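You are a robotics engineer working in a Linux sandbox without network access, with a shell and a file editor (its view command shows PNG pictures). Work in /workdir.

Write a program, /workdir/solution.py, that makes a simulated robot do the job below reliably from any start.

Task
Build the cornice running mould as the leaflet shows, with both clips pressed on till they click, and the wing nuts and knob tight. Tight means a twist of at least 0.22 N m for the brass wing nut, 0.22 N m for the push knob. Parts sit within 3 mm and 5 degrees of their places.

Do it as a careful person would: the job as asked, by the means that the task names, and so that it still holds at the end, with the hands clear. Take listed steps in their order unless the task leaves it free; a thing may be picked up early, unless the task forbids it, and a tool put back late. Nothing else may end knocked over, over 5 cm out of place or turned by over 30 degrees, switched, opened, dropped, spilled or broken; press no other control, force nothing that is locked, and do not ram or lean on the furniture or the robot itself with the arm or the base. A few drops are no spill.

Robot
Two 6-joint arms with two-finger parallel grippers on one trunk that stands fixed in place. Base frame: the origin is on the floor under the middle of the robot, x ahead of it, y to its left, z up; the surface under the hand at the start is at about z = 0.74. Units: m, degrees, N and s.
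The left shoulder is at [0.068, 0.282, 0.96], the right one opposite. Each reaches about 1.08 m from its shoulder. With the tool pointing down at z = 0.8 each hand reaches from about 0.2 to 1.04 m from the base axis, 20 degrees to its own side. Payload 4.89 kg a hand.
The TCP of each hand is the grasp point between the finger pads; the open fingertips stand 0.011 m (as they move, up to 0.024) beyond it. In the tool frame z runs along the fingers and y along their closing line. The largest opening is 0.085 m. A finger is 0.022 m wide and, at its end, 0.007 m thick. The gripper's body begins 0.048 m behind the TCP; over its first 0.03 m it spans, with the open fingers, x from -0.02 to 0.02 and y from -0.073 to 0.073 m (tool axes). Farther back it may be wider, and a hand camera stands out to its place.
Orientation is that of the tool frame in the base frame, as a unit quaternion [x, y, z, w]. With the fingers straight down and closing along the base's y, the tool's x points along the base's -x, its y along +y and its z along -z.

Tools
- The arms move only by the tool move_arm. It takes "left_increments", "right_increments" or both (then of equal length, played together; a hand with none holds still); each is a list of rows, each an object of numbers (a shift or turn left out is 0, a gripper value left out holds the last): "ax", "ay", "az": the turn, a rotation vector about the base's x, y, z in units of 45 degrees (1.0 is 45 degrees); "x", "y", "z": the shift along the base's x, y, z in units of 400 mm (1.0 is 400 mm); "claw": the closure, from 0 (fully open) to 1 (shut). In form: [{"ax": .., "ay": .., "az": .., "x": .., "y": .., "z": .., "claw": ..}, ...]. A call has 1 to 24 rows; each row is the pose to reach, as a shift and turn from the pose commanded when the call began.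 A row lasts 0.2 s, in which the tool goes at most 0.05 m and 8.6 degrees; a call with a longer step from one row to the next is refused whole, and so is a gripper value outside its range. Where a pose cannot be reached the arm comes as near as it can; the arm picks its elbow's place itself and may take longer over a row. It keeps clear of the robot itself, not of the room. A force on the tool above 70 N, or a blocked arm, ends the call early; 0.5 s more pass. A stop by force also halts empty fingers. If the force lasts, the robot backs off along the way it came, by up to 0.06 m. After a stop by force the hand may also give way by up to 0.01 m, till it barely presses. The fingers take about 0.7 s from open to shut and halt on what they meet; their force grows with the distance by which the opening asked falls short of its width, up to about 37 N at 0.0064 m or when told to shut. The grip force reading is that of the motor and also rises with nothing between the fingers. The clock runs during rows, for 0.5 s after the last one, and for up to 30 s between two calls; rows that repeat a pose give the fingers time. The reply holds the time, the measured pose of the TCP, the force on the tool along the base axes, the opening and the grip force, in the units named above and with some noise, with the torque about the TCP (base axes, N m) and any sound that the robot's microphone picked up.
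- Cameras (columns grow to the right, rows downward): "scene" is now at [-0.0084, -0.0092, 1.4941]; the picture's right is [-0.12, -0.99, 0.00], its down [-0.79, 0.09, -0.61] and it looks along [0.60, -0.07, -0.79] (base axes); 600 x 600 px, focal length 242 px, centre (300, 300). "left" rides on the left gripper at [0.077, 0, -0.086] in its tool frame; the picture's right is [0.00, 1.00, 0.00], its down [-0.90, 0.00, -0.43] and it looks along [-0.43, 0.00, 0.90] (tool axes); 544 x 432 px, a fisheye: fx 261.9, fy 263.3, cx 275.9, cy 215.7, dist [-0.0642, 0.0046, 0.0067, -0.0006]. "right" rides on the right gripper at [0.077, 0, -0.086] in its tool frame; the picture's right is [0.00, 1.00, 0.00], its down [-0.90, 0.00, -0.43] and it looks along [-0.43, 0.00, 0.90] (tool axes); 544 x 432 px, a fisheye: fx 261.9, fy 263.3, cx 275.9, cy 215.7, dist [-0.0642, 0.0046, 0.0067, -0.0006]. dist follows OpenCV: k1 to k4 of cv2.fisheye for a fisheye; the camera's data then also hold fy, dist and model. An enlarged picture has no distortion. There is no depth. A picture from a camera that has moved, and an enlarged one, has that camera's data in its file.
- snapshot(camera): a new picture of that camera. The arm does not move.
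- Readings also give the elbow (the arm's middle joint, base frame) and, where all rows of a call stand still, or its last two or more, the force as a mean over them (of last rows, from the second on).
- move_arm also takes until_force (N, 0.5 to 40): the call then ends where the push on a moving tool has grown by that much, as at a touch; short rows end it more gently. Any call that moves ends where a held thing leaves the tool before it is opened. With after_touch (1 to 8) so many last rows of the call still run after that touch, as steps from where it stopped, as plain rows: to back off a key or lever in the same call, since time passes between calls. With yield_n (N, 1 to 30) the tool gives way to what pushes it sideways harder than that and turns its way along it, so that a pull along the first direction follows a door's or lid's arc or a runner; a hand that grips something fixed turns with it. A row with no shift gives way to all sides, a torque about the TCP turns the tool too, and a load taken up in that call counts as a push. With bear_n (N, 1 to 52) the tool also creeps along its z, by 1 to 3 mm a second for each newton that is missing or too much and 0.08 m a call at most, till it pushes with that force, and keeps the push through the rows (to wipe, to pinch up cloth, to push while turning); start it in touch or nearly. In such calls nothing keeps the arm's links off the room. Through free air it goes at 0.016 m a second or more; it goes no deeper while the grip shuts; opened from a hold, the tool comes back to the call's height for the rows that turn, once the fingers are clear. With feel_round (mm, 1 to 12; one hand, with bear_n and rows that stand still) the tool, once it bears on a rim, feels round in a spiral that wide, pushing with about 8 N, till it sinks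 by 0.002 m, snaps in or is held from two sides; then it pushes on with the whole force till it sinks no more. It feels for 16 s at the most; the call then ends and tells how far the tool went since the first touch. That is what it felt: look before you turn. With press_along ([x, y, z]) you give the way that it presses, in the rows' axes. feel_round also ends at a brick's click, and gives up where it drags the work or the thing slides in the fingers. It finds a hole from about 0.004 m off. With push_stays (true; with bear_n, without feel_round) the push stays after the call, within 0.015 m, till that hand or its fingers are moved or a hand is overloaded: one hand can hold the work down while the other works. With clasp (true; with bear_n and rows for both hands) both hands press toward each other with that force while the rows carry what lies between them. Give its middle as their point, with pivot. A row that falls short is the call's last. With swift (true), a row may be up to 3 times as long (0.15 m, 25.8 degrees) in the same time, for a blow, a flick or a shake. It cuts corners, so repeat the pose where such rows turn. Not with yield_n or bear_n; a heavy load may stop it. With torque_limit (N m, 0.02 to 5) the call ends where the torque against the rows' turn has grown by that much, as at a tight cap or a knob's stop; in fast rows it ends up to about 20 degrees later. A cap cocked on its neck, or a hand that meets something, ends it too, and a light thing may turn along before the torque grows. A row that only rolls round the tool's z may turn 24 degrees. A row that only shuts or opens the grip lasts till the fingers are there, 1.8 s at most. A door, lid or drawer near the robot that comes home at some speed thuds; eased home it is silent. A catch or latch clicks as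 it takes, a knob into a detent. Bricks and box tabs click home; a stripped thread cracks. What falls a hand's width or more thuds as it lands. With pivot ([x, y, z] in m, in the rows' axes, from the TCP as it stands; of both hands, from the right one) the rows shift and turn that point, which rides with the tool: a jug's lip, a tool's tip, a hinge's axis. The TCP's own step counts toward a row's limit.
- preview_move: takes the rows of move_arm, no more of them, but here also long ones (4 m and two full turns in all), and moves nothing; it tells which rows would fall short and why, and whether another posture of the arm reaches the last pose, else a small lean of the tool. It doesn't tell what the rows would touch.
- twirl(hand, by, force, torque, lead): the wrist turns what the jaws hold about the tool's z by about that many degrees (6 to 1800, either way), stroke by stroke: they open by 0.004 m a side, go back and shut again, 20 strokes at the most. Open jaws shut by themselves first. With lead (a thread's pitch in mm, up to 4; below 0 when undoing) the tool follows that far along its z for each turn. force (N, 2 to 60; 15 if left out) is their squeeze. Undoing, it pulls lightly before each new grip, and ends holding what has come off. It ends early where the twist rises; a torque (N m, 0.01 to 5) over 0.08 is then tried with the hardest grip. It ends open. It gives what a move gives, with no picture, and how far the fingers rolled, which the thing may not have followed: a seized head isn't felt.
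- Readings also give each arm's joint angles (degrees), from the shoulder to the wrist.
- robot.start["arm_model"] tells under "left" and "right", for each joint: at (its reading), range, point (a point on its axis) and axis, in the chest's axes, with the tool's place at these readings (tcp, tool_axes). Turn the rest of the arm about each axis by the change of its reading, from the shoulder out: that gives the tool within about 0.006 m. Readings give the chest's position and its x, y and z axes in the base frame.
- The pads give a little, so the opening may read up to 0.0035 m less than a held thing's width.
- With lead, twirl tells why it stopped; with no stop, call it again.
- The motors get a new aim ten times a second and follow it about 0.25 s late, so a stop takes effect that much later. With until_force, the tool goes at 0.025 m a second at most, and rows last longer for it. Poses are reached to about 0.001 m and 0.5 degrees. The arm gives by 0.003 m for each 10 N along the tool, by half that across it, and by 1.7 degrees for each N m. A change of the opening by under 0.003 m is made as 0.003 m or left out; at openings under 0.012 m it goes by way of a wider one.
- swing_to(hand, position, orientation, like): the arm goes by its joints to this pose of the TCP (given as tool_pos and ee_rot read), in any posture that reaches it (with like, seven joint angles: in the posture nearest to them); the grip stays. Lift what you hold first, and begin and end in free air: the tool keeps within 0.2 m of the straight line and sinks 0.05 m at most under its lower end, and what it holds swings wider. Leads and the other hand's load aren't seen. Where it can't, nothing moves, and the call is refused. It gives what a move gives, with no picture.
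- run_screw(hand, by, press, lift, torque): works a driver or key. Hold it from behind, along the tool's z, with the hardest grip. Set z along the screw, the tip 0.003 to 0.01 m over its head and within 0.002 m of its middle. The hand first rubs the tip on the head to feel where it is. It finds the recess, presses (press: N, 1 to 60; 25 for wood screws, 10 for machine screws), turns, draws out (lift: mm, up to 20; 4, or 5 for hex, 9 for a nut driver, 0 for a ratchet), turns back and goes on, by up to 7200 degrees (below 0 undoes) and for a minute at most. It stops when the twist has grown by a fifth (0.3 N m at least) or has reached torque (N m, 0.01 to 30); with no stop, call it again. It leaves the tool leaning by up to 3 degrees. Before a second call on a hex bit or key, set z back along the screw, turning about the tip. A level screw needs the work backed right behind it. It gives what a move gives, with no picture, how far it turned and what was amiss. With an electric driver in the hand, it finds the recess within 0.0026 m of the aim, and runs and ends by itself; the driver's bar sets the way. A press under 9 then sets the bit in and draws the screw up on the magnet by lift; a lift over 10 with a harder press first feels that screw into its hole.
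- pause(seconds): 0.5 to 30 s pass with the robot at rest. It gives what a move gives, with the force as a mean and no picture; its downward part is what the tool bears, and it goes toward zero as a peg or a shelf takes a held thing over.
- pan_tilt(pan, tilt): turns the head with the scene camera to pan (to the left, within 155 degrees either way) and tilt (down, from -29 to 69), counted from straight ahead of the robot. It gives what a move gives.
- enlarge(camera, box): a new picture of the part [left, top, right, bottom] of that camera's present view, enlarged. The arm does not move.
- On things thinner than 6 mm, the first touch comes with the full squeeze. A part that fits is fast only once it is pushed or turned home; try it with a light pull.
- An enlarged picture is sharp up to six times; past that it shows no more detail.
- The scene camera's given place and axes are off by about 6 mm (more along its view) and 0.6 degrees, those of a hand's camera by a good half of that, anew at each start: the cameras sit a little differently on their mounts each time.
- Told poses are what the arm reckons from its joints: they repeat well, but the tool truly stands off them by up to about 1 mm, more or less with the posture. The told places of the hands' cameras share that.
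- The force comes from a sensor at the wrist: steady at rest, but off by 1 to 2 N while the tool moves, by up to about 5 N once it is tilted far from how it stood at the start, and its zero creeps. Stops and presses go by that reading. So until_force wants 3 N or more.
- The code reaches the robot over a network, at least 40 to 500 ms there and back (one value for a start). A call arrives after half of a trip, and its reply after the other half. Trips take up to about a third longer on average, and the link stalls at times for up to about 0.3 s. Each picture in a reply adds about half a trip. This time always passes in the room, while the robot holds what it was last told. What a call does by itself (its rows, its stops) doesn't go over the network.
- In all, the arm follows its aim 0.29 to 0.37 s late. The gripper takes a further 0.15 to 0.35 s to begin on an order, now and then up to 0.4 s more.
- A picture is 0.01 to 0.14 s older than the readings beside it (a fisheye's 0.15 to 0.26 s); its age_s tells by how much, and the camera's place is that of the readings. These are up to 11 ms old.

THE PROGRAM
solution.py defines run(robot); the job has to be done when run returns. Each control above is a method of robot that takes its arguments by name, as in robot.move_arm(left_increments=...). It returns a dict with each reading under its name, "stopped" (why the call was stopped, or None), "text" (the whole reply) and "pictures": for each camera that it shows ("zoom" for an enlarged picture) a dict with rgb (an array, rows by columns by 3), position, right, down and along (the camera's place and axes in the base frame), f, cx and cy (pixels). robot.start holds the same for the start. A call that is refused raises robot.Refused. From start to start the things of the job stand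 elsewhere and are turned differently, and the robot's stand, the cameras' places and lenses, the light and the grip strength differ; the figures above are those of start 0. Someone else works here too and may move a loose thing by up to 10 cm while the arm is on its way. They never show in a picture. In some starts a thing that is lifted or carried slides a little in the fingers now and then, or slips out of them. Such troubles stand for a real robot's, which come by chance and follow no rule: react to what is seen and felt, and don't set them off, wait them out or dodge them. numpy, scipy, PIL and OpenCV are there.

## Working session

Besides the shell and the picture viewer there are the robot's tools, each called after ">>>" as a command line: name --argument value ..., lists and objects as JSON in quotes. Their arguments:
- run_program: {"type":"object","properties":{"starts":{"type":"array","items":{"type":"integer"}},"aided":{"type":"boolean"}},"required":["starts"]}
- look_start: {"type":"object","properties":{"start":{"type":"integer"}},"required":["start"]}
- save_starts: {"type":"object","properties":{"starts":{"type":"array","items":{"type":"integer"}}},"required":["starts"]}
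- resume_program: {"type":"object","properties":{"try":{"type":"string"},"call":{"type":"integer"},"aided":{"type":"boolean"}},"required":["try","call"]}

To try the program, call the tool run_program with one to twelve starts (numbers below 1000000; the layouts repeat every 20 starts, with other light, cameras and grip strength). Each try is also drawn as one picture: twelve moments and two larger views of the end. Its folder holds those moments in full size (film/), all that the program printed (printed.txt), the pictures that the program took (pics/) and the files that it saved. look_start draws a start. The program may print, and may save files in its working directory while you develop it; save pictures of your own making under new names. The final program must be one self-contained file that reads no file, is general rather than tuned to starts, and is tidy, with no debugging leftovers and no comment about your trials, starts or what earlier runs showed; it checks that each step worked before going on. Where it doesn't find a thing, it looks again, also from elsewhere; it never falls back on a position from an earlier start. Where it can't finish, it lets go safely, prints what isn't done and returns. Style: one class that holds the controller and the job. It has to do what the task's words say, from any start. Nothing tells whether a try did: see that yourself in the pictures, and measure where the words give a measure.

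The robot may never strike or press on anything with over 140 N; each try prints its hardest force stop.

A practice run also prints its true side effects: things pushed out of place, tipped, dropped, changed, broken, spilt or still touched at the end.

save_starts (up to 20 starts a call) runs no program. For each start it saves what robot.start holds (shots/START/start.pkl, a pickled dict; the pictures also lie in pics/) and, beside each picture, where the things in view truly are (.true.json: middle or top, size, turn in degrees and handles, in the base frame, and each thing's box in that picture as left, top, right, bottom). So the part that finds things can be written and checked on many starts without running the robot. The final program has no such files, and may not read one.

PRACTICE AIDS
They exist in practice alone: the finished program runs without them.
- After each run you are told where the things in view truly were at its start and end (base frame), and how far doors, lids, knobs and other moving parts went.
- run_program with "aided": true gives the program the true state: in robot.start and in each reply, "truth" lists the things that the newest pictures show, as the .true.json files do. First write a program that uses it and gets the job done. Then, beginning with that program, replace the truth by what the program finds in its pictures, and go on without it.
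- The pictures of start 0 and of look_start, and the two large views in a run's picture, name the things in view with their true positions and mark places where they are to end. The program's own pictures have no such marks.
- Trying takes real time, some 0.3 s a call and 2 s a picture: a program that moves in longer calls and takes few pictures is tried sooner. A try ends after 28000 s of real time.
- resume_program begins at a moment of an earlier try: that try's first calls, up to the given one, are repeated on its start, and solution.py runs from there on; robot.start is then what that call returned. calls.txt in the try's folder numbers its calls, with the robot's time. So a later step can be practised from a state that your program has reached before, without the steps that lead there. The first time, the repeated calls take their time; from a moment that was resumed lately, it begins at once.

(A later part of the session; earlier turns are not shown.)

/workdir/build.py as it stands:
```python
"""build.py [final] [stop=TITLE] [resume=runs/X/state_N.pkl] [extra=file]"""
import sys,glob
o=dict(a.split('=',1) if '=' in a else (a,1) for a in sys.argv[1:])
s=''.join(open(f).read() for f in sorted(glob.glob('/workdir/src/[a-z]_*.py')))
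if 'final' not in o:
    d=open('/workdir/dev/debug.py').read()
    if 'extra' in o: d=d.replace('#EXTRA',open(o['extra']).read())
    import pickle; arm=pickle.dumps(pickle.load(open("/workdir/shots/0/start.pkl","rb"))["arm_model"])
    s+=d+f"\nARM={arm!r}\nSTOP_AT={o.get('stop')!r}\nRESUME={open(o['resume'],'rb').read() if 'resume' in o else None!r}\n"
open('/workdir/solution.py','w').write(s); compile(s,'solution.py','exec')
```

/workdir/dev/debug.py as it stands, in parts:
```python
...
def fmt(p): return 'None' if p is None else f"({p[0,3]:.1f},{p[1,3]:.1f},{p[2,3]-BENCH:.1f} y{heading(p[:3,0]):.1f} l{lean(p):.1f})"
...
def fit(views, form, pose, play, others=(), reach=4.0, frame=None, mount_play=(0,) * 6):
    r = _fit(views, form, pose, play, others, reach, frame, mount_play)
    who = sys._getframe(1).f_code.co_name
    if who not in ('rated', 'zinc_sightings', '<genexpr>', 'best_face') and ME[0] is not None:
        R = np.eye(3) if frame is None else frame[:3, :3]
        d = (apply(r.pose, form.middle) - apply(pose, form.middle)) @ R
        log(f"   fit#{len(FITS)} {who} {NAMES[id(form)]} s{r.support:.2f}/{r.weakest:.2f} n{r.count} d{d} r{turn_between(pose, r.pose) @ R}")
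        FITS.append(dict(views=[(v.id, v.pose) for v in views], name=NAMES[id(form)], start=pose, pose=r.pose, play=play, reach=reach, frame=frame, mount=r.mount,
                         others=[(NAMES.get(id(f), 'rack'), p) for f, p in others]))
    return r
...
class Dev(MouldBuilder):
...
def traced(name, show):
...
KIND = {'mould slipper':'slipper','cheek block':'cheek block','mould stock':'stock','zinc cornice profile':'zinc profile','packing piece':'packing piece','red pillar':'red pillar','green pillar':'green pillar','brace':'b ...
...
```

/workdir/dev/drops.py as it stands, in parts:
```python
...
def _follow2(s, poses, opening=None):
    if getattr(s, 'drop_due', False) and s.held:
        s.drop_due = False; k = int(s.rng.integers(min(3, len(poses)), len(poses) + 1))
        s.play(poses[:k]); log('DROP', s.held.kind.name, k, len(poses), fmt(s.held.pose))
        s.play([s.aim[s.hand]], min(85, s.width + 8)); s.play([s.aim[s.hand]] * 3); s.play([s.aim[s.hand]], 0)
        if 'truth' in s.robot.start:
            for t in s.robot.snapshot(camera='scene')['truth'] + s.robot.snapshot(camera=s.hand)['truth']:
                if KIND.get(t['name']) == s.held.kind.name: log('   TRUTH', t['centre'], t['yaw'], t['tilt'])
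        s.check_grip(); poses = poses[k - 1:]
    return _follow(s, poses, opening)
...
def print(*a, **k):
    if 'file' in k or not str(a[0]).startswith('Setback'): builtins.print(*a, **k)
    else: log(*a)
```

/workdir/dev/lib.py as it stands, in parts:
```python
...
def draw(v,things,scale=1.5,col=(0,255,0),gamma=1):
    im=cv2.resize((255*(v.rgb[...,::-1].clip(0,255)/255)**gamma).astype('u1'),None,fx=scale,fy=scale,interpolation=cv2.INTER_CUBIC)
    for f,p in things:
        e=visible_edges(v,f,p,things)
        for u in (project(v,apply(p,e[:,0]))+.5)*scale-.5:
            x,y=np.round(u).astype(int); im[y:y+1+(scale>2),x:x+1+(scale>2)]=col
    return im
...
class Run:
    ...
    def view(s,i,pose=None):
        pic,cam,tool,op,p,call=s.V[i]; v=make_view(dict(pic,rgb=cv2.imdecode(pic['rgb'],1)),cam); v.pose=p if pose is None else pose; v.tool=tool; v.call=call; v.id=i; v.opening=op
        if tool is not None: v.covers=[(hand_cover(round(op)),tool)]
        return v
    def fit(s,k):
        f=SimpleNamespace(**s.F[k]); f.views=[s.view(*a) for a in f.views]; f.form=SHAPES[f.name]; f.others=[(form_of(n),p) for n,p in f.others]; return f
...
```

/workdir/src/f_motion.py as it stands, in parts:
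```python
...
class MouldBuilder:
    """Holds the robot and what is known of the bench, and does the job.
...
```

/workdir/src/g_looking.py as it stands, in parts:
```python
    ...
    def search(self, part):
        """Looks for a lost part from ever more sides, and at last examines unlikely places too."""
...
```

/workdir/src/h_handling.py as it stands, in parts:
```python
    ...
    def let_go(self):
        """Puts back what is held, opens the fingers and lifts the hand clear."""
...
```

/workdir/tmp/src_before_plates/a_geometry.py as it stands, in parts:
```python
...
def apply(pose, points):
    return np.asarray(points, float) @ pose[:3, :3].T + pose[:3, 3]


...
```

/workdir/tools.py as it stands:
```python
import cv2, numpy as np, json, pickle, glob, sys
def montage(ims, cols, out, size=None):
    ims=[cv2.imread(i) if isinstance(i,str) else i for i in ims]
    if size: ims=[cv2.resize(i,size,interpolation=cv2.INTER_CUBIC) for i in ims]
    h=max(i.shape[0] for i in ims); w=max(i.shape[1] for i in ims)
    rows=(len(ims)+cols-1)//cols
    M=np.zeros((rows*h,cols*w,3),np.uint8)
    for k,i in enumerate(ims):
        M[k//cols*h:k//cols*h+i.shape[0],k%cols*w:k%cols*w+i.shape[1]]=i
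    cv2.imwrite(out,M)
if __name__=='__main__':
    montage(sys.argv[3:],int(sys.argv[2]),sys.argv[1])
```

```bash
cd /workdir && sed "1s/.*/DROP_P = {'stock': .6, 'zinc profile': .8, 'packing piece': 1}/; s/k = int(s.rng.integers(min(3, len(poses)), len(poses) + 1))/k = min(len(poses), int(s.rng.choice([4, 5, 5, 6, 6, 7, 8, 10, 13])))/" dev/drops.py > dev/drops_plates.py && cat >> dev/drops_plates.py <<'E'
traced('seek_plate', lambda s, r, p: f'{p.kind.name} {fmt(p.pose)} ' + ('' if p.pose is None else str(apply(p.pose, p.form.middle))) + str([(t['centre'], t['tilt']) for t in s.robot.snapshot(camera=s.hand)['truth'] if KIND.get(t['name']) == p.kind.name]))
traced('hand_over', lambda s, r, *a: s.hand)
_att = MouldBuilder.attempt
def _att2(s, step, *a):
    for _ in range(4):
        try: step(*a); return True
        except (RuntimeError, s.robot.Refused) as e: print(f"Setback: {e}."); s.let_go()
    return False
Dev.attempt = _att2
E
sed -i "s/if who not in ('rated', /if who not in ('rated', '<listcomp>', 'seek_plate', /" dev/debug.py; tail -n 32 dev/debug.py | cut -c1-200; python3 build.py "stop=inner clip" extra=dev/drops_plates.py
```

```text
traced('tamp', lambda s, r, part, f: f"{part.kind.name} proud {r:.1f}")
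traced('start_nut', lambda s, r, seat: f"rise {s.rise_over(seat):.1f} hold {s.hold[:3,3]}")
for _n in ('inspect', 'place', 'settle_plate', 'snap_clip'): _mk(_n)
KIND = {'mould slipper':'slipper','cheek block':'cheek block','mould stock':'stock','zinc cornice profile':'zinc profile','packing piece':'packing piece','red pillar':'red pillar','green pillar':'gree
def judge(d):
    if 'truth' not in d.robot.start: return
    T = [t for t in d.robot.snapshot(camera='scene')['truth'] if t['name'] in KIND]
    P = [(KIND[t['name']], shift(*1000 * np.array(t['centre'])) @ turn(Z, t['yaw']), t['tilt']) for t in T]
    M = [p for n, p, _ in P if n == 'slipper'][0] @ shift(*-SHAPES['slipper'].middle); M[2, 3] = BENCH
    N = sorted([p[:3, 3] for n, p, _ in P if n == 'wing nut' and p[2, 3] > 840], key=lambda p: p[2])
    if len(N) == 2: M = on_bench(*((N[0] + N[1] + M[:3, 3]) / 3)[:2], heading(N[1] - N[0]))
    out = []
    for seat in SEATS:
        place = seat.place if seat.base == 'slipper' else SEATS[2].place @ seat.place
        if seat.name == 'brace': place = shift(place[0, 3] / 2, 57.5, place[2, 3]) @ turn(Z, -45 * np.sign(place[0, 3]))
        want = place @ shift(*SHAPES[seat.name].middle); rep = KINDS[seat.name].repeat
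        c = [((inverse(M) @ p)[:3, 3] - want[:3, 3], heading((inverse(M @ want) @ p)[:3, 0]), t) for n, p, t in P if n == seat.name]
        if not c: out.append(f'{seat.title} unseen'); continue
        e, y, t = min(c, key=lambda c: length(c[0])); y = 0 if seat.name in NUTS or not rep else (y + rep / 2) % rep - rep / 2
        log('TRUE', seat.title, e, f'yaw {y:.0f} tilt {t}')
        if length(e) > 2.6 or abs(y) > 3 or (min(t, 180 - t) if len(KINDS[seat.name].twins) > len(KINDS[seat.name].spins) else t) > 3: out.append(f'{seat.title} {e} y{y:.0f} t{t}')
    print('JUDGE', '; '.join(out[:2]) or 'ok')
#EXTRA
def run(robot):
    d = Dev(robot); t0 = time.process_time()
    try: d.build()
    except KeyboardInterrupt: pass
    except Exception: print(traceback.format_exc()[-900:]); log(traceback.format_exc())
    try: judge(d)
    except Exception: log(traceback.format_exc())
    log('END cpu', round(time.process_time() - t0))
    pickle.dump((d.views, FITS), open('log.pkl', 'wb')); d.save('end')
```

>>> run_program --starts '[24,34,39,22,26]' --aided true

```text
start 24: the program ran to its end; ended at 618 s after 312 calls; force stops 0; side effects: none; picture: runs/030_start24/film.png
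truly, at the start (base frame, m): mould slipper middle [0.365, 0.053, 0.8], turned -92.0 degrees; cheek block middle [0.249, -0.12, 0.76], turned -90.0 degrees; cheek block middle [0.293, -0.264, 0.76], turned 79.0 degrees; mould stock middle [0.435, 0.26, 0.811], turned -90.0 degrees; zinc cornice profile middle [0.435, 0.32, 0.794], turned -90.0 degrees; packing piece middle [0.37, 0.38, 0.805], turned -90.0 degrees; red pillar middle [0.413, -0.242, 0.772], turned -149.0 degrees; brace middle [0.474, -0.094, 0.745], turned -89.0 degrees; green pillar middle [0.592, 0.037, 0.777], turned 128.0 degrees; brace middle [0.582, -0.094, 0.745], turned -102.0 degrees; saddle clip middle [0.528, 0.109, 0.751], turned 82.0 degrees; saddle clip middle [0.529, 0.036, 0.751], turned -116.0 degrees; brass wing nut middle [0.27, 0.064, 0.75], turned 178.0 degrees; brass wing nut middle [0.233, -0.024, 0.75], turned 116.0 degrees; push knob middle [0.359, -0.192, 0.763], turned 113.0 degrees; running mould leaflet middle [0.745, 0.124, 0.873], turned -89.0 degrees
truly, at the end (base frame, m): mould slipper middle [0.355, 0.134, 0.8], turned -180.0 degrees; cheek block middle [0.376, 0.133, 0.78], turned 0.0 degrees; cheek block middle [0.322, 0.134, 0.78], turned 180.0 degrees; mould stock middle [0.355, 0.069, 0.799], turned 180.0 degrees; zinc cornice profile middle [0.485, 0.24, 0.757], turned -180.0 degrees; packing piece middle [0.37, 0.38, 0.805], turned -90.0 degrees; red pillar middle [0.413, -0.242, 0.772], turned -149.0 degrees; brace middle [0.474, -0.094, 0.745], turned -89.0 degrees; green pillar middle [0.592, 0.037, 0.777], turned 128.0 degrees; brace middle [0.582, -0.094, 0.745], turned -102.0 degrees; saddle clip middle [0.581, 0.11, 0.751], turned -179.0 degrees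; saddle clip middle [0.53, 0.034, 0.751], turned -117.0 degrees; brass wing nut middle [0.53, -0.041, 0.75], turned 120.0 degrees; brass wing nut middle [0.233, -0.024, 0.75], turned 116.0 degrees; push knob middle [0.359, -0.192, 0.763], turned 113.0 degrees; running mould leaflet middle [0.745, 0.124, 0.873], turned -89.0 degrees
Not done: zinc profile, packing piece, inner clip, outer clip, red pillar, green pillar, red side's brace, green side's brace, red side's wing nut, green side's wing nut, knob
JUDGE zinc profile [-137.8 -171.   -25.5] y0 t91; packing piece [ -28.2 -246.    12. ] y-90 t0

start 34: the program ran to its end; ended at 788 s after 414 calls; force stops 0; side effects: none; picture: runs/030_start34/film.png
truly, at the start (base frame, m): mould slipper middle [0.355, 0.06, 0.8], turned -90.0 degrees; cheek block middle [0.25, 0.071, 0.76], turned 48.0 degrees; cheek block middle [0.334, -0.267, 0.76], turned 133.0 degrees; mould stock middle [0.435, 0.26, 0.811], turned -90.0 degrees; zinc cornice profile middle [0.435, 0.32, 0.794], turned -90.0 degrees; packing piece middle [0.37, 0.38, 0.805], turned -90.0 degrees; red pillar middle [0.448, -0.016, 0.772], turned 1.0 degrees; brace middle [0.474, -0.151, 0.745], turned -94.0 degrees; green pillar middle [0.431, -0.069, 0.761], turned 122.0 degrees; brace middle [0.552, -0.258, 0.745], turned 77.0 degrees; saddle clip middle [0.439, 0.066, 0.751], turned -128.0 degrees; saddle clip middle [0.606, 0.124, 0.751], turned 90.0 degrees; brass wing nut middle [0.278, -0.153, 0.75], turned 23.0 degrees; brass wing nut middle [0.6, -0.11, 0.75], turned -128.0 degrees; push knob middle [0.589, -0.014, 0.763], turned 159.0 degrees; running mould leaflet middle [0.75, 0.046, 0.873], turned -90.0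 degrees
truly, at the end (base frame, m): mould slipper middle [0.355, 0.06, 0.8], turned -90.0 degrees; cheek block middle [0.355, 0.081, 0.78], turned 90.0 degrees; cheek block middle [0.354, 0.027, 0.78], turned 90.0 degrees; mould stock middle [0.42, 0.061, 0.799], turned -90.0 degrees; zinc cornice profile middle [0.419, 0.052, 0.782], turned -90.0 degrees; packing piece middle [0.362, 0.349, 0.801], turned 143.0 degrees; red pillar middle [0.474, -0.294, 0.772], turned 7.0 degrees; brace middle [0.586, -0.42, 0.745], turned -90.0 degrees; green pillar middle [0.545, -0.097, 0.777], turned -139.0 degrees; brace middle [0.552, -0.258, 0.745], turned 77.0 degrees; saddle clip middle [0.557, 0.181, 0.751], turned 180.0 degrees; saddle clip middle [0.606, 0.124, 0.751], turned 90.0 degrees; brass wing nut middle [0.278, -0.153, 0.75], turned 23.0 degrees; brass wing nut middle [0.6, -0.11, 0.75], turned -128.0 degrees; push knob middle [0.589, -0.014, 0.763], turned 159.0 degrees; running mould leaflet middle [0.75, 0.046, 0.873], turned -90.0 degrees
Not done: packing piece, inner clip, outer clip, red pillar, green pillar, red side's brace, green side's brace, red side's wing nut, green side's wing nut, knob
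JUDGE packing piece [-302.2    7.     8. ] y53 t90; inner clip [-122.7  133.   -70.8] y90 t0

start 39: the program ran to its end; ended at 1140 s after 412 calls; force stops 0; side effects: none; picture: runs/030_start39/film.png
truly, at the start (base frame, m): mould slipper middle [0.311, 0.069, 0.8], turned -84.0 degrees; cheek block middle [0.432, 0.104, 0.76], turned 177.0 degrees; cheek block middle [0.228, -0.139, 0.76], turned 5.0 degrees; mould stock middle [0.435, 0.26, 0.811], turned -90.0 degrees; zinc cornice profile middle [0.435, 0.32, 0.794], turned -90.0 degrees; packing piece middle [0.37, 0.38, 0.805], turned -90.0 degrees; red pillar middle [0.521, -0.237, 0.782], turned -159.0 degrees; brace middle [0.498, -0.001, 0.745], turned 16.0 degrees; green pillar middle [0.574, -0.192, 0.777], turned -31.0 degrees; brace middle [0.528, -0.214, 0.745], turned -125.0 degrees; saddle clip middle [0.582, -0.099, 0.751], turned 56.0 degrees; saddle clip middle [0.505, 0.186, 0.751], turned 42.0 degrees; brass wing nut middle [0.332, -0.179, 0.75], turned 2.0 degrees; brass wing nut middle [0.469, -0.083, 0.75], turned -115.0 degrees; push knob middle [0.252, -0.242, 0.763], turned 29.0 degrees; carton leaflet middle [0.769, -0.575, 0.873], turned -90.0 degrees
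truly, at the end (base frame, m): mould slipper middle [0.31, 0.063, 0.8], turned -83.0 degrees; cheek block middle [0.307, 0.085, 0.78], turned -83.0 degrees; cheek block middle [0.314, 0.031, 0.78], turned 97.0 degrees; mould stock middle [0.375, 0.072, 0.799], turned -83.0 degrees; zinc cornice profile middle [0.398, 0.195, 0.759], turned -103.0 degrees; packing piece middle [0.37, 0.38, 0.805], turned -90.0 degrees; red pillar middle [0.521, -0.237, 0.782], turned -159.0 degrees; brace middle [0.573, 0.042, 0.745], turned -90.0 degrees; green pillar middle [0.574, -0.192, 0.777], turned -31.0 degrees; brace middle [0.528, -0.214, 0.745], turned -125.0 degrees; saddle clip middle [0.582, -0.099, 0.751], turned 56.0 degrees; saddle clip middle [0.371, 0.031, 0.751], turned -166.0 degrees; brass wing nut middle [0.332, -0.179, 0.75], turned 2.0 degrees; brass wing nut middle [0.469, -0.083, 0.75], turned -115.0 degrees; push knob middle [0.252, -0.242, 0.763], turned 29.0 degrees; running mould leaflet middle [0.741, 0.016, 0.873], turned -87.0 degrees
Not done: zinc profile, packing piece, inner clip, outer clip, red pillar, green pillar, red side's brace, green side's brace, red side's wing nut, green side's wing nut, knob
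JUDGE zinc profile [-128.1   38.4  -23.5] y-20 t62; packing piece [-320.5   98.2   12. ] y-7 t0

start 22: the program ran to its end; ended at 753 s after 434 calls; force stops 0; side effects: none; picture: runs/030_start22/film.png
truly, at the start (base frame, m): mould slipper middle [0.342, 0.085, 0.8], turned 93.0 degrees; cheek block middle [0.282, -0.135, 0.76], turned 32.0 degrees; cheek block middle [0.327, -0.276, 0.76], turned -37.0 degrees; mould stock middle [0.435, 0.26, 0.811], turned -90.0 degrees; zinc cornice profile middle [0.435, 0.32, 0.794], turned -90.0 degrees; packing piece middle [0.37, 0.38, 0.805], turned -90.0 degrees; red pillar middle [0.406, -0.01, 0.763], turned -42.0 degrees; brace middle [0.457, -0.092, 0.745], turned 95.0 degrees; green pillar middle [0.58, -0.185, 0.777], turned -59.0 degrees; brace middle [0.543, -0.058, 0.745], turned -76.0 degrees; saddle clip middle [0.488, 0.099, 0.751], turned -93.0 degrees; saddle clip middle [0.245, 0.182, 0.751], turned 58.0 degrees; brass wing nut middle [0.533, -0.241, 0.75], turned -46.0 degrees; brass wing nut middle [0.249, -0.38, 0.75], turned 69.0 degrees; push knob middle [0.411, -0.272, 0.763], turned 140.0 degrees; running mould leaflet middle [0.728, 0.108, 0.873], turned -80.0 degrees
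truly, at the end (base frame, m): mould slipper middle [0.28, -0.046, 0.8], turned -90.0 degrees; cheek block middle [0.28, -0.079, 0.78], turned -90.0 degrees; cheek block middle [0.28, -0.024, 0.78], turned -90.0 degrees; mould stock middle [0.345, -0.047, 0.799], turned -90.0 degrees; zinc cornice profile middle [0.345, -0.054, 0.782], turned -90.0 degrees; packing piece middle [0.28, -0.059, 0.793], turned -90.0 degrees; red pillar middle [0.431, 0.14, 0.772], turned -53.0 degrees; brace middle [0.587, -0.323, 0.745], turned 60.0 degrees; green pillar middle [0.58, -0.185, 0.777], turned -59.0 degrees; brace middle [0.543, -0.058, 0.745], turned -76.0 degrees; saddle clip middle [0.488, 0.099, 0.751], turned -93.0 degrees; saddle clip middle [0.245, 0.182, 0.751], turned 58.0 degrees; brass wing nut middle [0.533, -0.241, 0.75], turned -46.0 degrees; brass wing nut middle [0.249, -0.38, 0.75], turned 69.0 degrees; push knob middle [0.411, -0.272, 0.763], turned 140.0 degrees; carton leaflet middle [0.769, -0.575, 0.873], turned -90.0 degrees
JUDGE inner clip [-146.7  139.   -70.8] y-3 t0; outer clip [-146.7   40.   -70.8] y-3 t0

start 26: the program ran to its end; ended at 1027 s after 498 calls; force stops 0; side effects: none; picture: runs/030_start26/film.png
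truly, at the start (base frame, m): mould slipper middle [0.441, 0.196, 0.8], turned 4.0 degrees; cheek block middle [0.247, -0.227, 0.76], turned 38.0 degrees; cheek block middle [0.538, -0.169, 0.76], turned -12.0 degrees; mould stock middle [0.435, 0.36, 0.811], turned -90.0 degrees; zinc cornice profile middle [0.435, 0.42, 0.794], turned -90.0 degrees; packing piece middle [0.37, 0.48, 0.805], turned -90.0 degrees; red pillar middle [0.315, -0.066, 0.772], turned -102.0 degrees; brace middle [0.486, 0.001, 0.745], turned -98.0 degrees; green pillar middle [0.228, 0.074, 0.777], turned -99.0 degrees; brace middle [0.55, -0.024, 0.745], turned -95.0 degrees; saddle clip middle [0.226, 0.338, 0.751], turned 83.0 degrees; saddle clip middle [0.377, 0.022, 0.751], turned -156.0 degrees; brass wing nut middle [0.311, 0.037, 0.75], turned 122.0 degrees; brass wing nut middle [0.558, -0.253, 0.75], turned 44.0 degrees; push knob middle [0.332, -0.143, 0.763], turned 96.0 degrees; running mould leaflet middle [0.697, 0.132, 0.873], turned -90.0 degrees
truly, at the end (base frame, m): mould slipper middle [0.414, 0.195, 0.8], turned -165.0 degrees; cheek block middle [0.382, 0.186, 0.78], turned 15.0 degrees; cheek block middle [0.434, 0.201, 0.78], turned 15.0 degrees; mould stock middle [0.431, 0.133, 0.799], turned -164.0 degrees; zinc cornice profile middle [0.422, 0.131, 0.782], turned -165.0 degrees; packing piece middle [0.543, 0.303, 0.785], turned -115.0 degrees; red pillar middle [0.315, -0.066, 0.772], turned -102.0 degrees; brace middle [0.473, -0.196, 0.745], turned -90.0 degrees; green pillar middle [0.228, 0.074, 0.777], turned -99.0 degrees; brace middle [0.55, -0.024, 0.745], turned -95.0 degrees; saddle clip middle [0.226, 0.338, 0.751], turned 83.0 degrees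; saddle clip middle [0.236, -0.125, 0.751], turned -150.0 degrees; brass wing nut middle [0.311, 0.037, 0.75], turned 122.0 degrees; brass wing nut middle [0.558, -0.253, 0.75], turned 44.0 degrees; push knob middle [0.332, -0.143, 0.763], turned 96.0 degrees; running mould leaflet middle [0.697, 0.132, 0.873], turned -90.0 degrees
Not done: packing piece, inner clip, outer clip, red pillar, green pillar, red side's brace, green side's brace, red side's wing nut, green side's wing nut, knob
JUDGE packing piece [-165.8  -70.9   -8. ] y50 t180; inner clip [ 142.9 -255.8  -70.8] y68 t0
```

```bash
cd /workdir && cat > pl.sh <<'E'
#!/bin/bash
# pl.sh BATCH [lines]: plate recovery digest
for r in /workdir/runs/$1_*; do echo "== ${r#*start}"; sed -n '/DROP/,$p' $r/dev.txt | grep "DROP\|seek_plate\|hand_over\|shove\|!! \| take [szp]\|^.* search\|Error" | grep -v "slipped out" | sed 's/^\[\([0-9]*\) [0-9]*s\] */\1 /; s/ profile//; s/ piece//; s/  */ /g' | cut -c1-125 | head -${2:-12}; done
E
chmod +x pl.sh; ./pl.sh 030 14
```

```text
== 22
269 DROP zinc 4 19 (378.3,291.8,71.0 y-90.2 l0.2)
280 seek_plate zinc (378.9,280.6,7.0 y-90.8 l7.9) [442.3 285.7 791.5][([0.442, 0.291, 0.791], 2)]
292 take zinc True o2.4
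301 seek_plate zinc (377.8,278.9,1.5 y-96.8 l7.2) [440.3 266.1 785.8][([0.436, 0.278, 0.788], 23)]
312 !! take the fingers did not close on the zinc o5.1
322 take zinc False o24.0
335 take zinc True o2.4
374 take packing True o8.0
375 DROP packing 13 23 (399.1,120.8,77.9 y89.7 l0.0)
386 seek_plate packing (398.2,120.7,-8.0 y-90.7 l0.0) [398.2 120.7 785. ][([0.398, 0.121, 0.785], 0)]
398 take packing True o8.0
== 24
159 DROP stock 10 18 (359.9,205.6,111.4 y-136.8 l0.0)
170 seek_plate stock (467.9,225.5,60.1 y87.6 l97.5) [447. 142.7 778.1][([0.448, 0.143, 0.778], 97)]
182 take stock True o65.2
189 fit#91 hand_over stock s0.72/0.65 n437 d[ 0.5 -0.9 -0.8] r[ 0.1 0.3 -0.2]
194 hand_over right
222 take zinc True o2.3
223 DROP zinc 4 20 (369.7,309.2,70.5 y-96.0 l0.4)
234 seek_plate zinc (393.9,329.2,62.4 y-179.9 l87.6) [449.6 277.4 786.7][([0.45, 0.278, 0.786], 88)]
245 !! take the fingers did not close on the zinc o0.0
255 take zinc False o84.8
261 seek_plate zinc (386.3,319.8,64.3 y-178.6 l91.6) [453.6 285.8 785.7][([0.454, 0.287, 0.784], 92)]
272 !! take the fingers did not close on the zinc o0.0
282 take zinc False o84.8
288 seek_plate zinc (390.7,298.4,62.7 y-178.4 l92.8) [460.5 270.3 783.4][([0.461, 0.271, 0.782], 93)]
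== 26
209 DROP stock 6 17 (385.4,326.7,93.5 y-109.9 l0.1)
220 seek_plate stock (403.5,351.7,61.6 y109.0 l101.6) [456.8 284.2 782.5][([0.455, 0.284, 0.782], 103)]
233 take stock True o64.7
239 fit#122 hand_over stock s0.79/0.75 n381 d[-0.1 -0.4 -0.8] r[0.8 0.1 0.2]
244 hand_over right
272 take zinc True o2.3
273 DROP zinc 7 18 (400.7,348.1,85.9 y-118.0 l0.2)
284 seek_plate zinc (392.8,351.7,40.8 y-117.3 l12.5) [457.4 318.4 808.2][([0.456, 0.319, 0.808], 13)]
296 take zinc True o2.3
329 take packing True o8.1
330 DROP packing 7 16 (407.6,379.3,71.3 y-119.0 l0.2)
341 seek_plate packing None [([0.543, 0.303, 0.785], 180)]
380 !! search the packing is nowhere to be seen o85.2
388 seek_plate packing None [([0.543, 0.303, 0.785], 180)]
== 34
180 DROP stock 6 14 (377.6,212.3,117.8 y-90.3 l0.1)
191 seek_plate stock (373.1,209.2,-5.6 y-89.1 l2.2) [435.7 210.3 796.4][([0.436, 0.209, 0.796], 2)]
203 take stock True o12.1
231 take zinc True o2.5
232 DROP zinc 8 16 (389.7,209.9,116.2 y-90.2 l0.4)
243 seek_plate zinc (379.1,212.6,-5.9 y-90.5 l2.2) [442.4 212.1 779. ][([0.442, 0.211, 0.779], 2)]
255 take zinc True o2.5
291 take packing True o8.1
292 DROP packing 5 19 (393.3,328.9,71.6 y-90.2 l0.2)
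303 seek_plate packing (400.1,329.2,64.0 y-89.8 l90.0) [453.1 329.3 804. ][([0.453, 0.328, 0.804], 90)]
307 shove packing
314 seek_plate packing (399.8,412.6,13.3 y91.7 l90.2) [452.7 414.8 753.1][([0.452, 0.413, 0.752], 91)]
324 !! take the fingers met something on the way to the packing o85.3
338 take packing True o78.1
== 39
122 DROP stock 7 14 (360.6,189.2,122.9 y-88.1 l0.1)
133 seek_plate stock (356.8,180.6,12.2 y-84.1 l10.6) [423.7 197.3 807. ][([0.425, 0.202, 0.806], 3)]
146 take stock True o11.9
173 take zinc True o2.4
174 DROP zinc 6 16 (371.8,237.3,71.4 y-88.1 l0.2)
185 seek_plate zinc (343.6,247.3,-0.0 y-103.2 l62.2) [397. 194.8 760.5][([0.398, 0.195, 0.759], 62)]
185 shove clip
200 search clip (370.5,30.8,21.6 y14.2 l180.0)
205 shove clip
213 search clip (370.0,30.6,21.6 y-166.2 l180.0)
217 shove clip
225 search clip (369.9,30.8,21.6 y-166.1 l180.0)
229 shove clip
237 search clip (370.0,30.6,21.6 y-166.0 l180.0)
```

```bash
cd /workdir && sed -n '/^.338 /,$p' runs/030_start34/dev.txt | grep -v "fit#" | head -8 | cut -c1-200; sed -n '/^.234 /,/^.245/p' runs/030_start24/dev.txt | tail -7 | cut -c1-170;  sed -n '/^.185 /,/^.186/p' runs/030_start39/dev.txt | grep -v "fit#" | head -5| cut -c1-150; python3 - <<'E'
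exec(open('/workdir/dev/lib.py').read())
ims=[]
for name,call in (('030_start24',240),('030_start26',338),('030_start34',334),('030_start39',182)):
    R=Run(name); v=R.view([i for i,v in enumerate(R.V) if v[5]<=call and v[0].get('model')=='fisheye'][-1]); ims.append((255*(v.rgb[...,::-1].clip(0,255)/255)**.7).astype('u1'))
cv2.imwrite('/workdir/tmp/a.png',np.vstack([np.hstack(ims[:2]),np.hstack(ims[2:])]))
E
```

```text
[338 651s]  take packing piece True o78.1
[345 667s]   move_arm {'until_force': 5} (446.3,28.4,284.7 y76.8 l44.6) F[-2.6, -1.0, -1.2] M[0.23, -0.29, -0.27] o29.5 stopped in row 12 (right hand): the force on the tool changed by as much as was 
[349 677s] !! hand_over the fingers did not close on the packing piece o78.1
[349 677s] Setback: the fingers did not close on the packing piece.
[353 686s]   move_arm {'until_force': 4} (391.9,396.9,108.5 y15.0 l90.0) F[-0.9, 4.3, 3.3] M[0.35, 0.06, 0.01] o78.1 stopped in row 12 (left hand): touch 
[354 688s]  put_down (369.8,381.7,12.0 y-90.3 l0.0)
[356 691s] STEP packing piece
[358 691s]  plan packing piece (369.8,381.7,12.0 y-90.3 l0.0) -> left c1.5 w8 o30 (369.8,381.7,110.3 y-0.3 l0.0) (354.8,48.1,120.3 y-0.2 l0.0)
[234 460s]  seek_plate zinc profile (393.9,329.2,62.4 y-179.9 l87.6) [449.6 277.4 786.7][([0.45, 0.278, 0.786], 88)]
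[234 460s]  plan zinc profile (393.9,329.2,62.4 y-179.9 l87.6) -> None
[236 460s]  plan zinc profile (393.9,329.2,62.4 y-179.9 l87.6) -> left c5.4 w65 o85 (398.2,276.2,81.3 y-8.3 l2.4) (392.0,91.6,250.8 y10.7 l46.9)
[242 488s]    fit#128 measured zinc profile s0.87/0.84 n886 d[-0.1  0.6  0.3] r[ 0. -0. -0.]
[242 488s]    fit#129 measured zinc profile s0.87/0.85 n884 d[-0.  0.  0.] r[ 0. -0. -0.]
[242 488s]    fit#130 measured zinc profile s0.28/0.14 n706 d[-1.6  0.1  0. ] r[ 0.   0.  -0.4]
[245 496s] !! take the fingers did not close on the zinc profile o0.0
[185 332s]  seek_plate zinc profile (343.6,247.3,-0.0 y-103.2 l62.2) [397.  194.8 760.5][([0.398, 0.195, 0.759], 62)]
[185 332s]  plan zinc profile (343.6,247.3,-0.0 y-103.2 l62.2) -> None
[185 332s]  plan zinc profile (343.6,247.3,-0.0 y-103.2 l62.2) -> None
[185 332s]  plan clip (503.8,185.6,0.0 y42.8 l0.0) -> None
[185 332s]  shove clip
```

View /workdir/tmp/a.png

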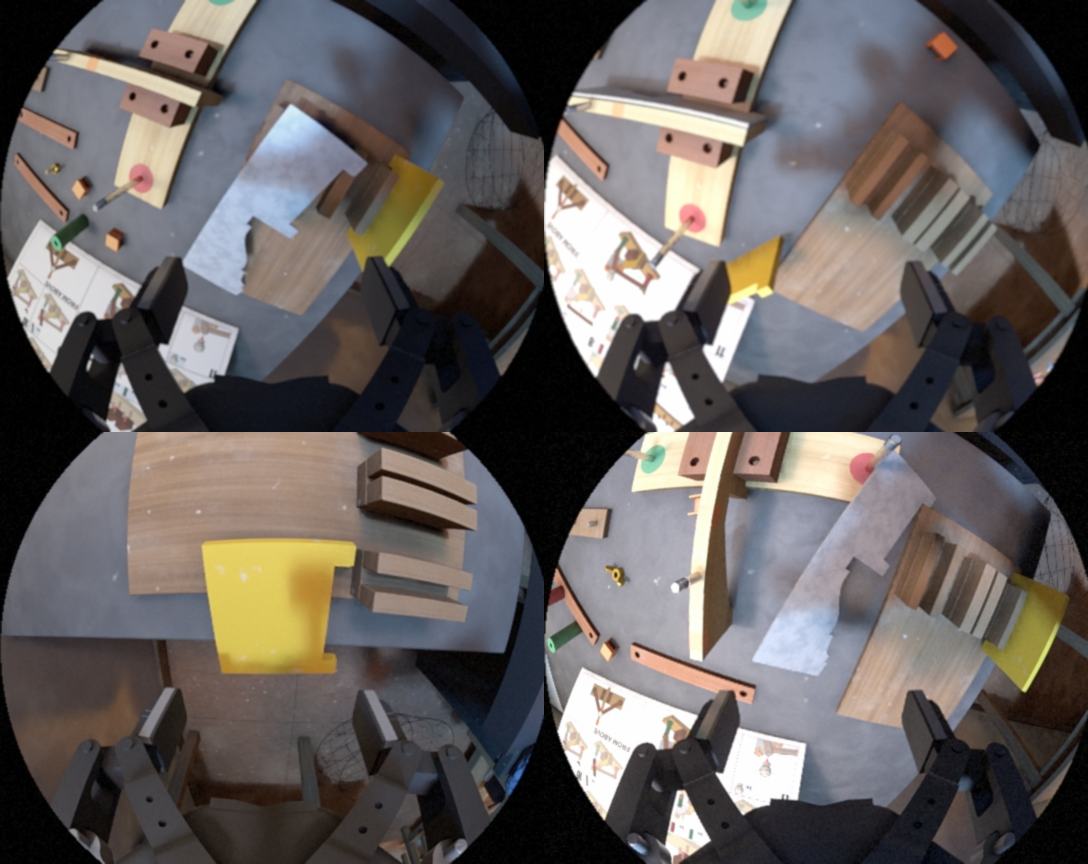

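```bash
cd /workdir && sed -n '/^.338 /,/^.345/p' runs/030_start34/dev.txt | grep "fit#" | cut -c1-140; sed -n '/^.292 /,/^.294/p' runs/030_start22/dev.txt | head -4 | cut -c1-170; python3 - <<'E'
exec(open('/workdir/dev/lib.py').read())
import re
R=Run('030_start34'); k=int(re.search(r'fit#(\d+) hand_over',open(R.dir+'/dev.txt').read())[1]); f=R.fit(k)
cv2.imwrite('/workdir/tmp/a.png',np.hstack([draw(f.views[i],[(f.form,f.pose)],1.1,gamma=.7) for i in (0,2)]))
E
```

```text
[341 656s]    fit#227 watch_hold packing piece s0.79/0.78 n284 d[1.1 0.7 0. ] r[-0.  -0.1  0.1]
[341 656s]    fit#228 watch_hold packing piece s0.76/0.74 n284 d[ 0.   0.2 -0.1] r[-0.   0.1 -0. ]
[344 663s]    fit#229 hand_over packing piece s0.87/0.86 n425 d[-0.3  0.8 -0. ] r[-0.2  0.3 -0.1]
[292 526s]  take zinc profile True o2.4
[293 528s]   move_arm {} (447.8,208.4,163.4 y-0.5 l5.4) F[0.0, -0.6, 0.5] M[0.07, 0.01, 0.0] o0.0 stopped in row 7 (left hand): the held thing left the tool; the commande
[293 528s] !! follow the zinc profile slipped out of the fingers (447.8,208.4,163.4 y-0.5 l5.4) (342.6,-57.6,188.1 y-0.3 l0.0)
[293 528s] Setback: the zinc profile slipped out of the fingers.
```

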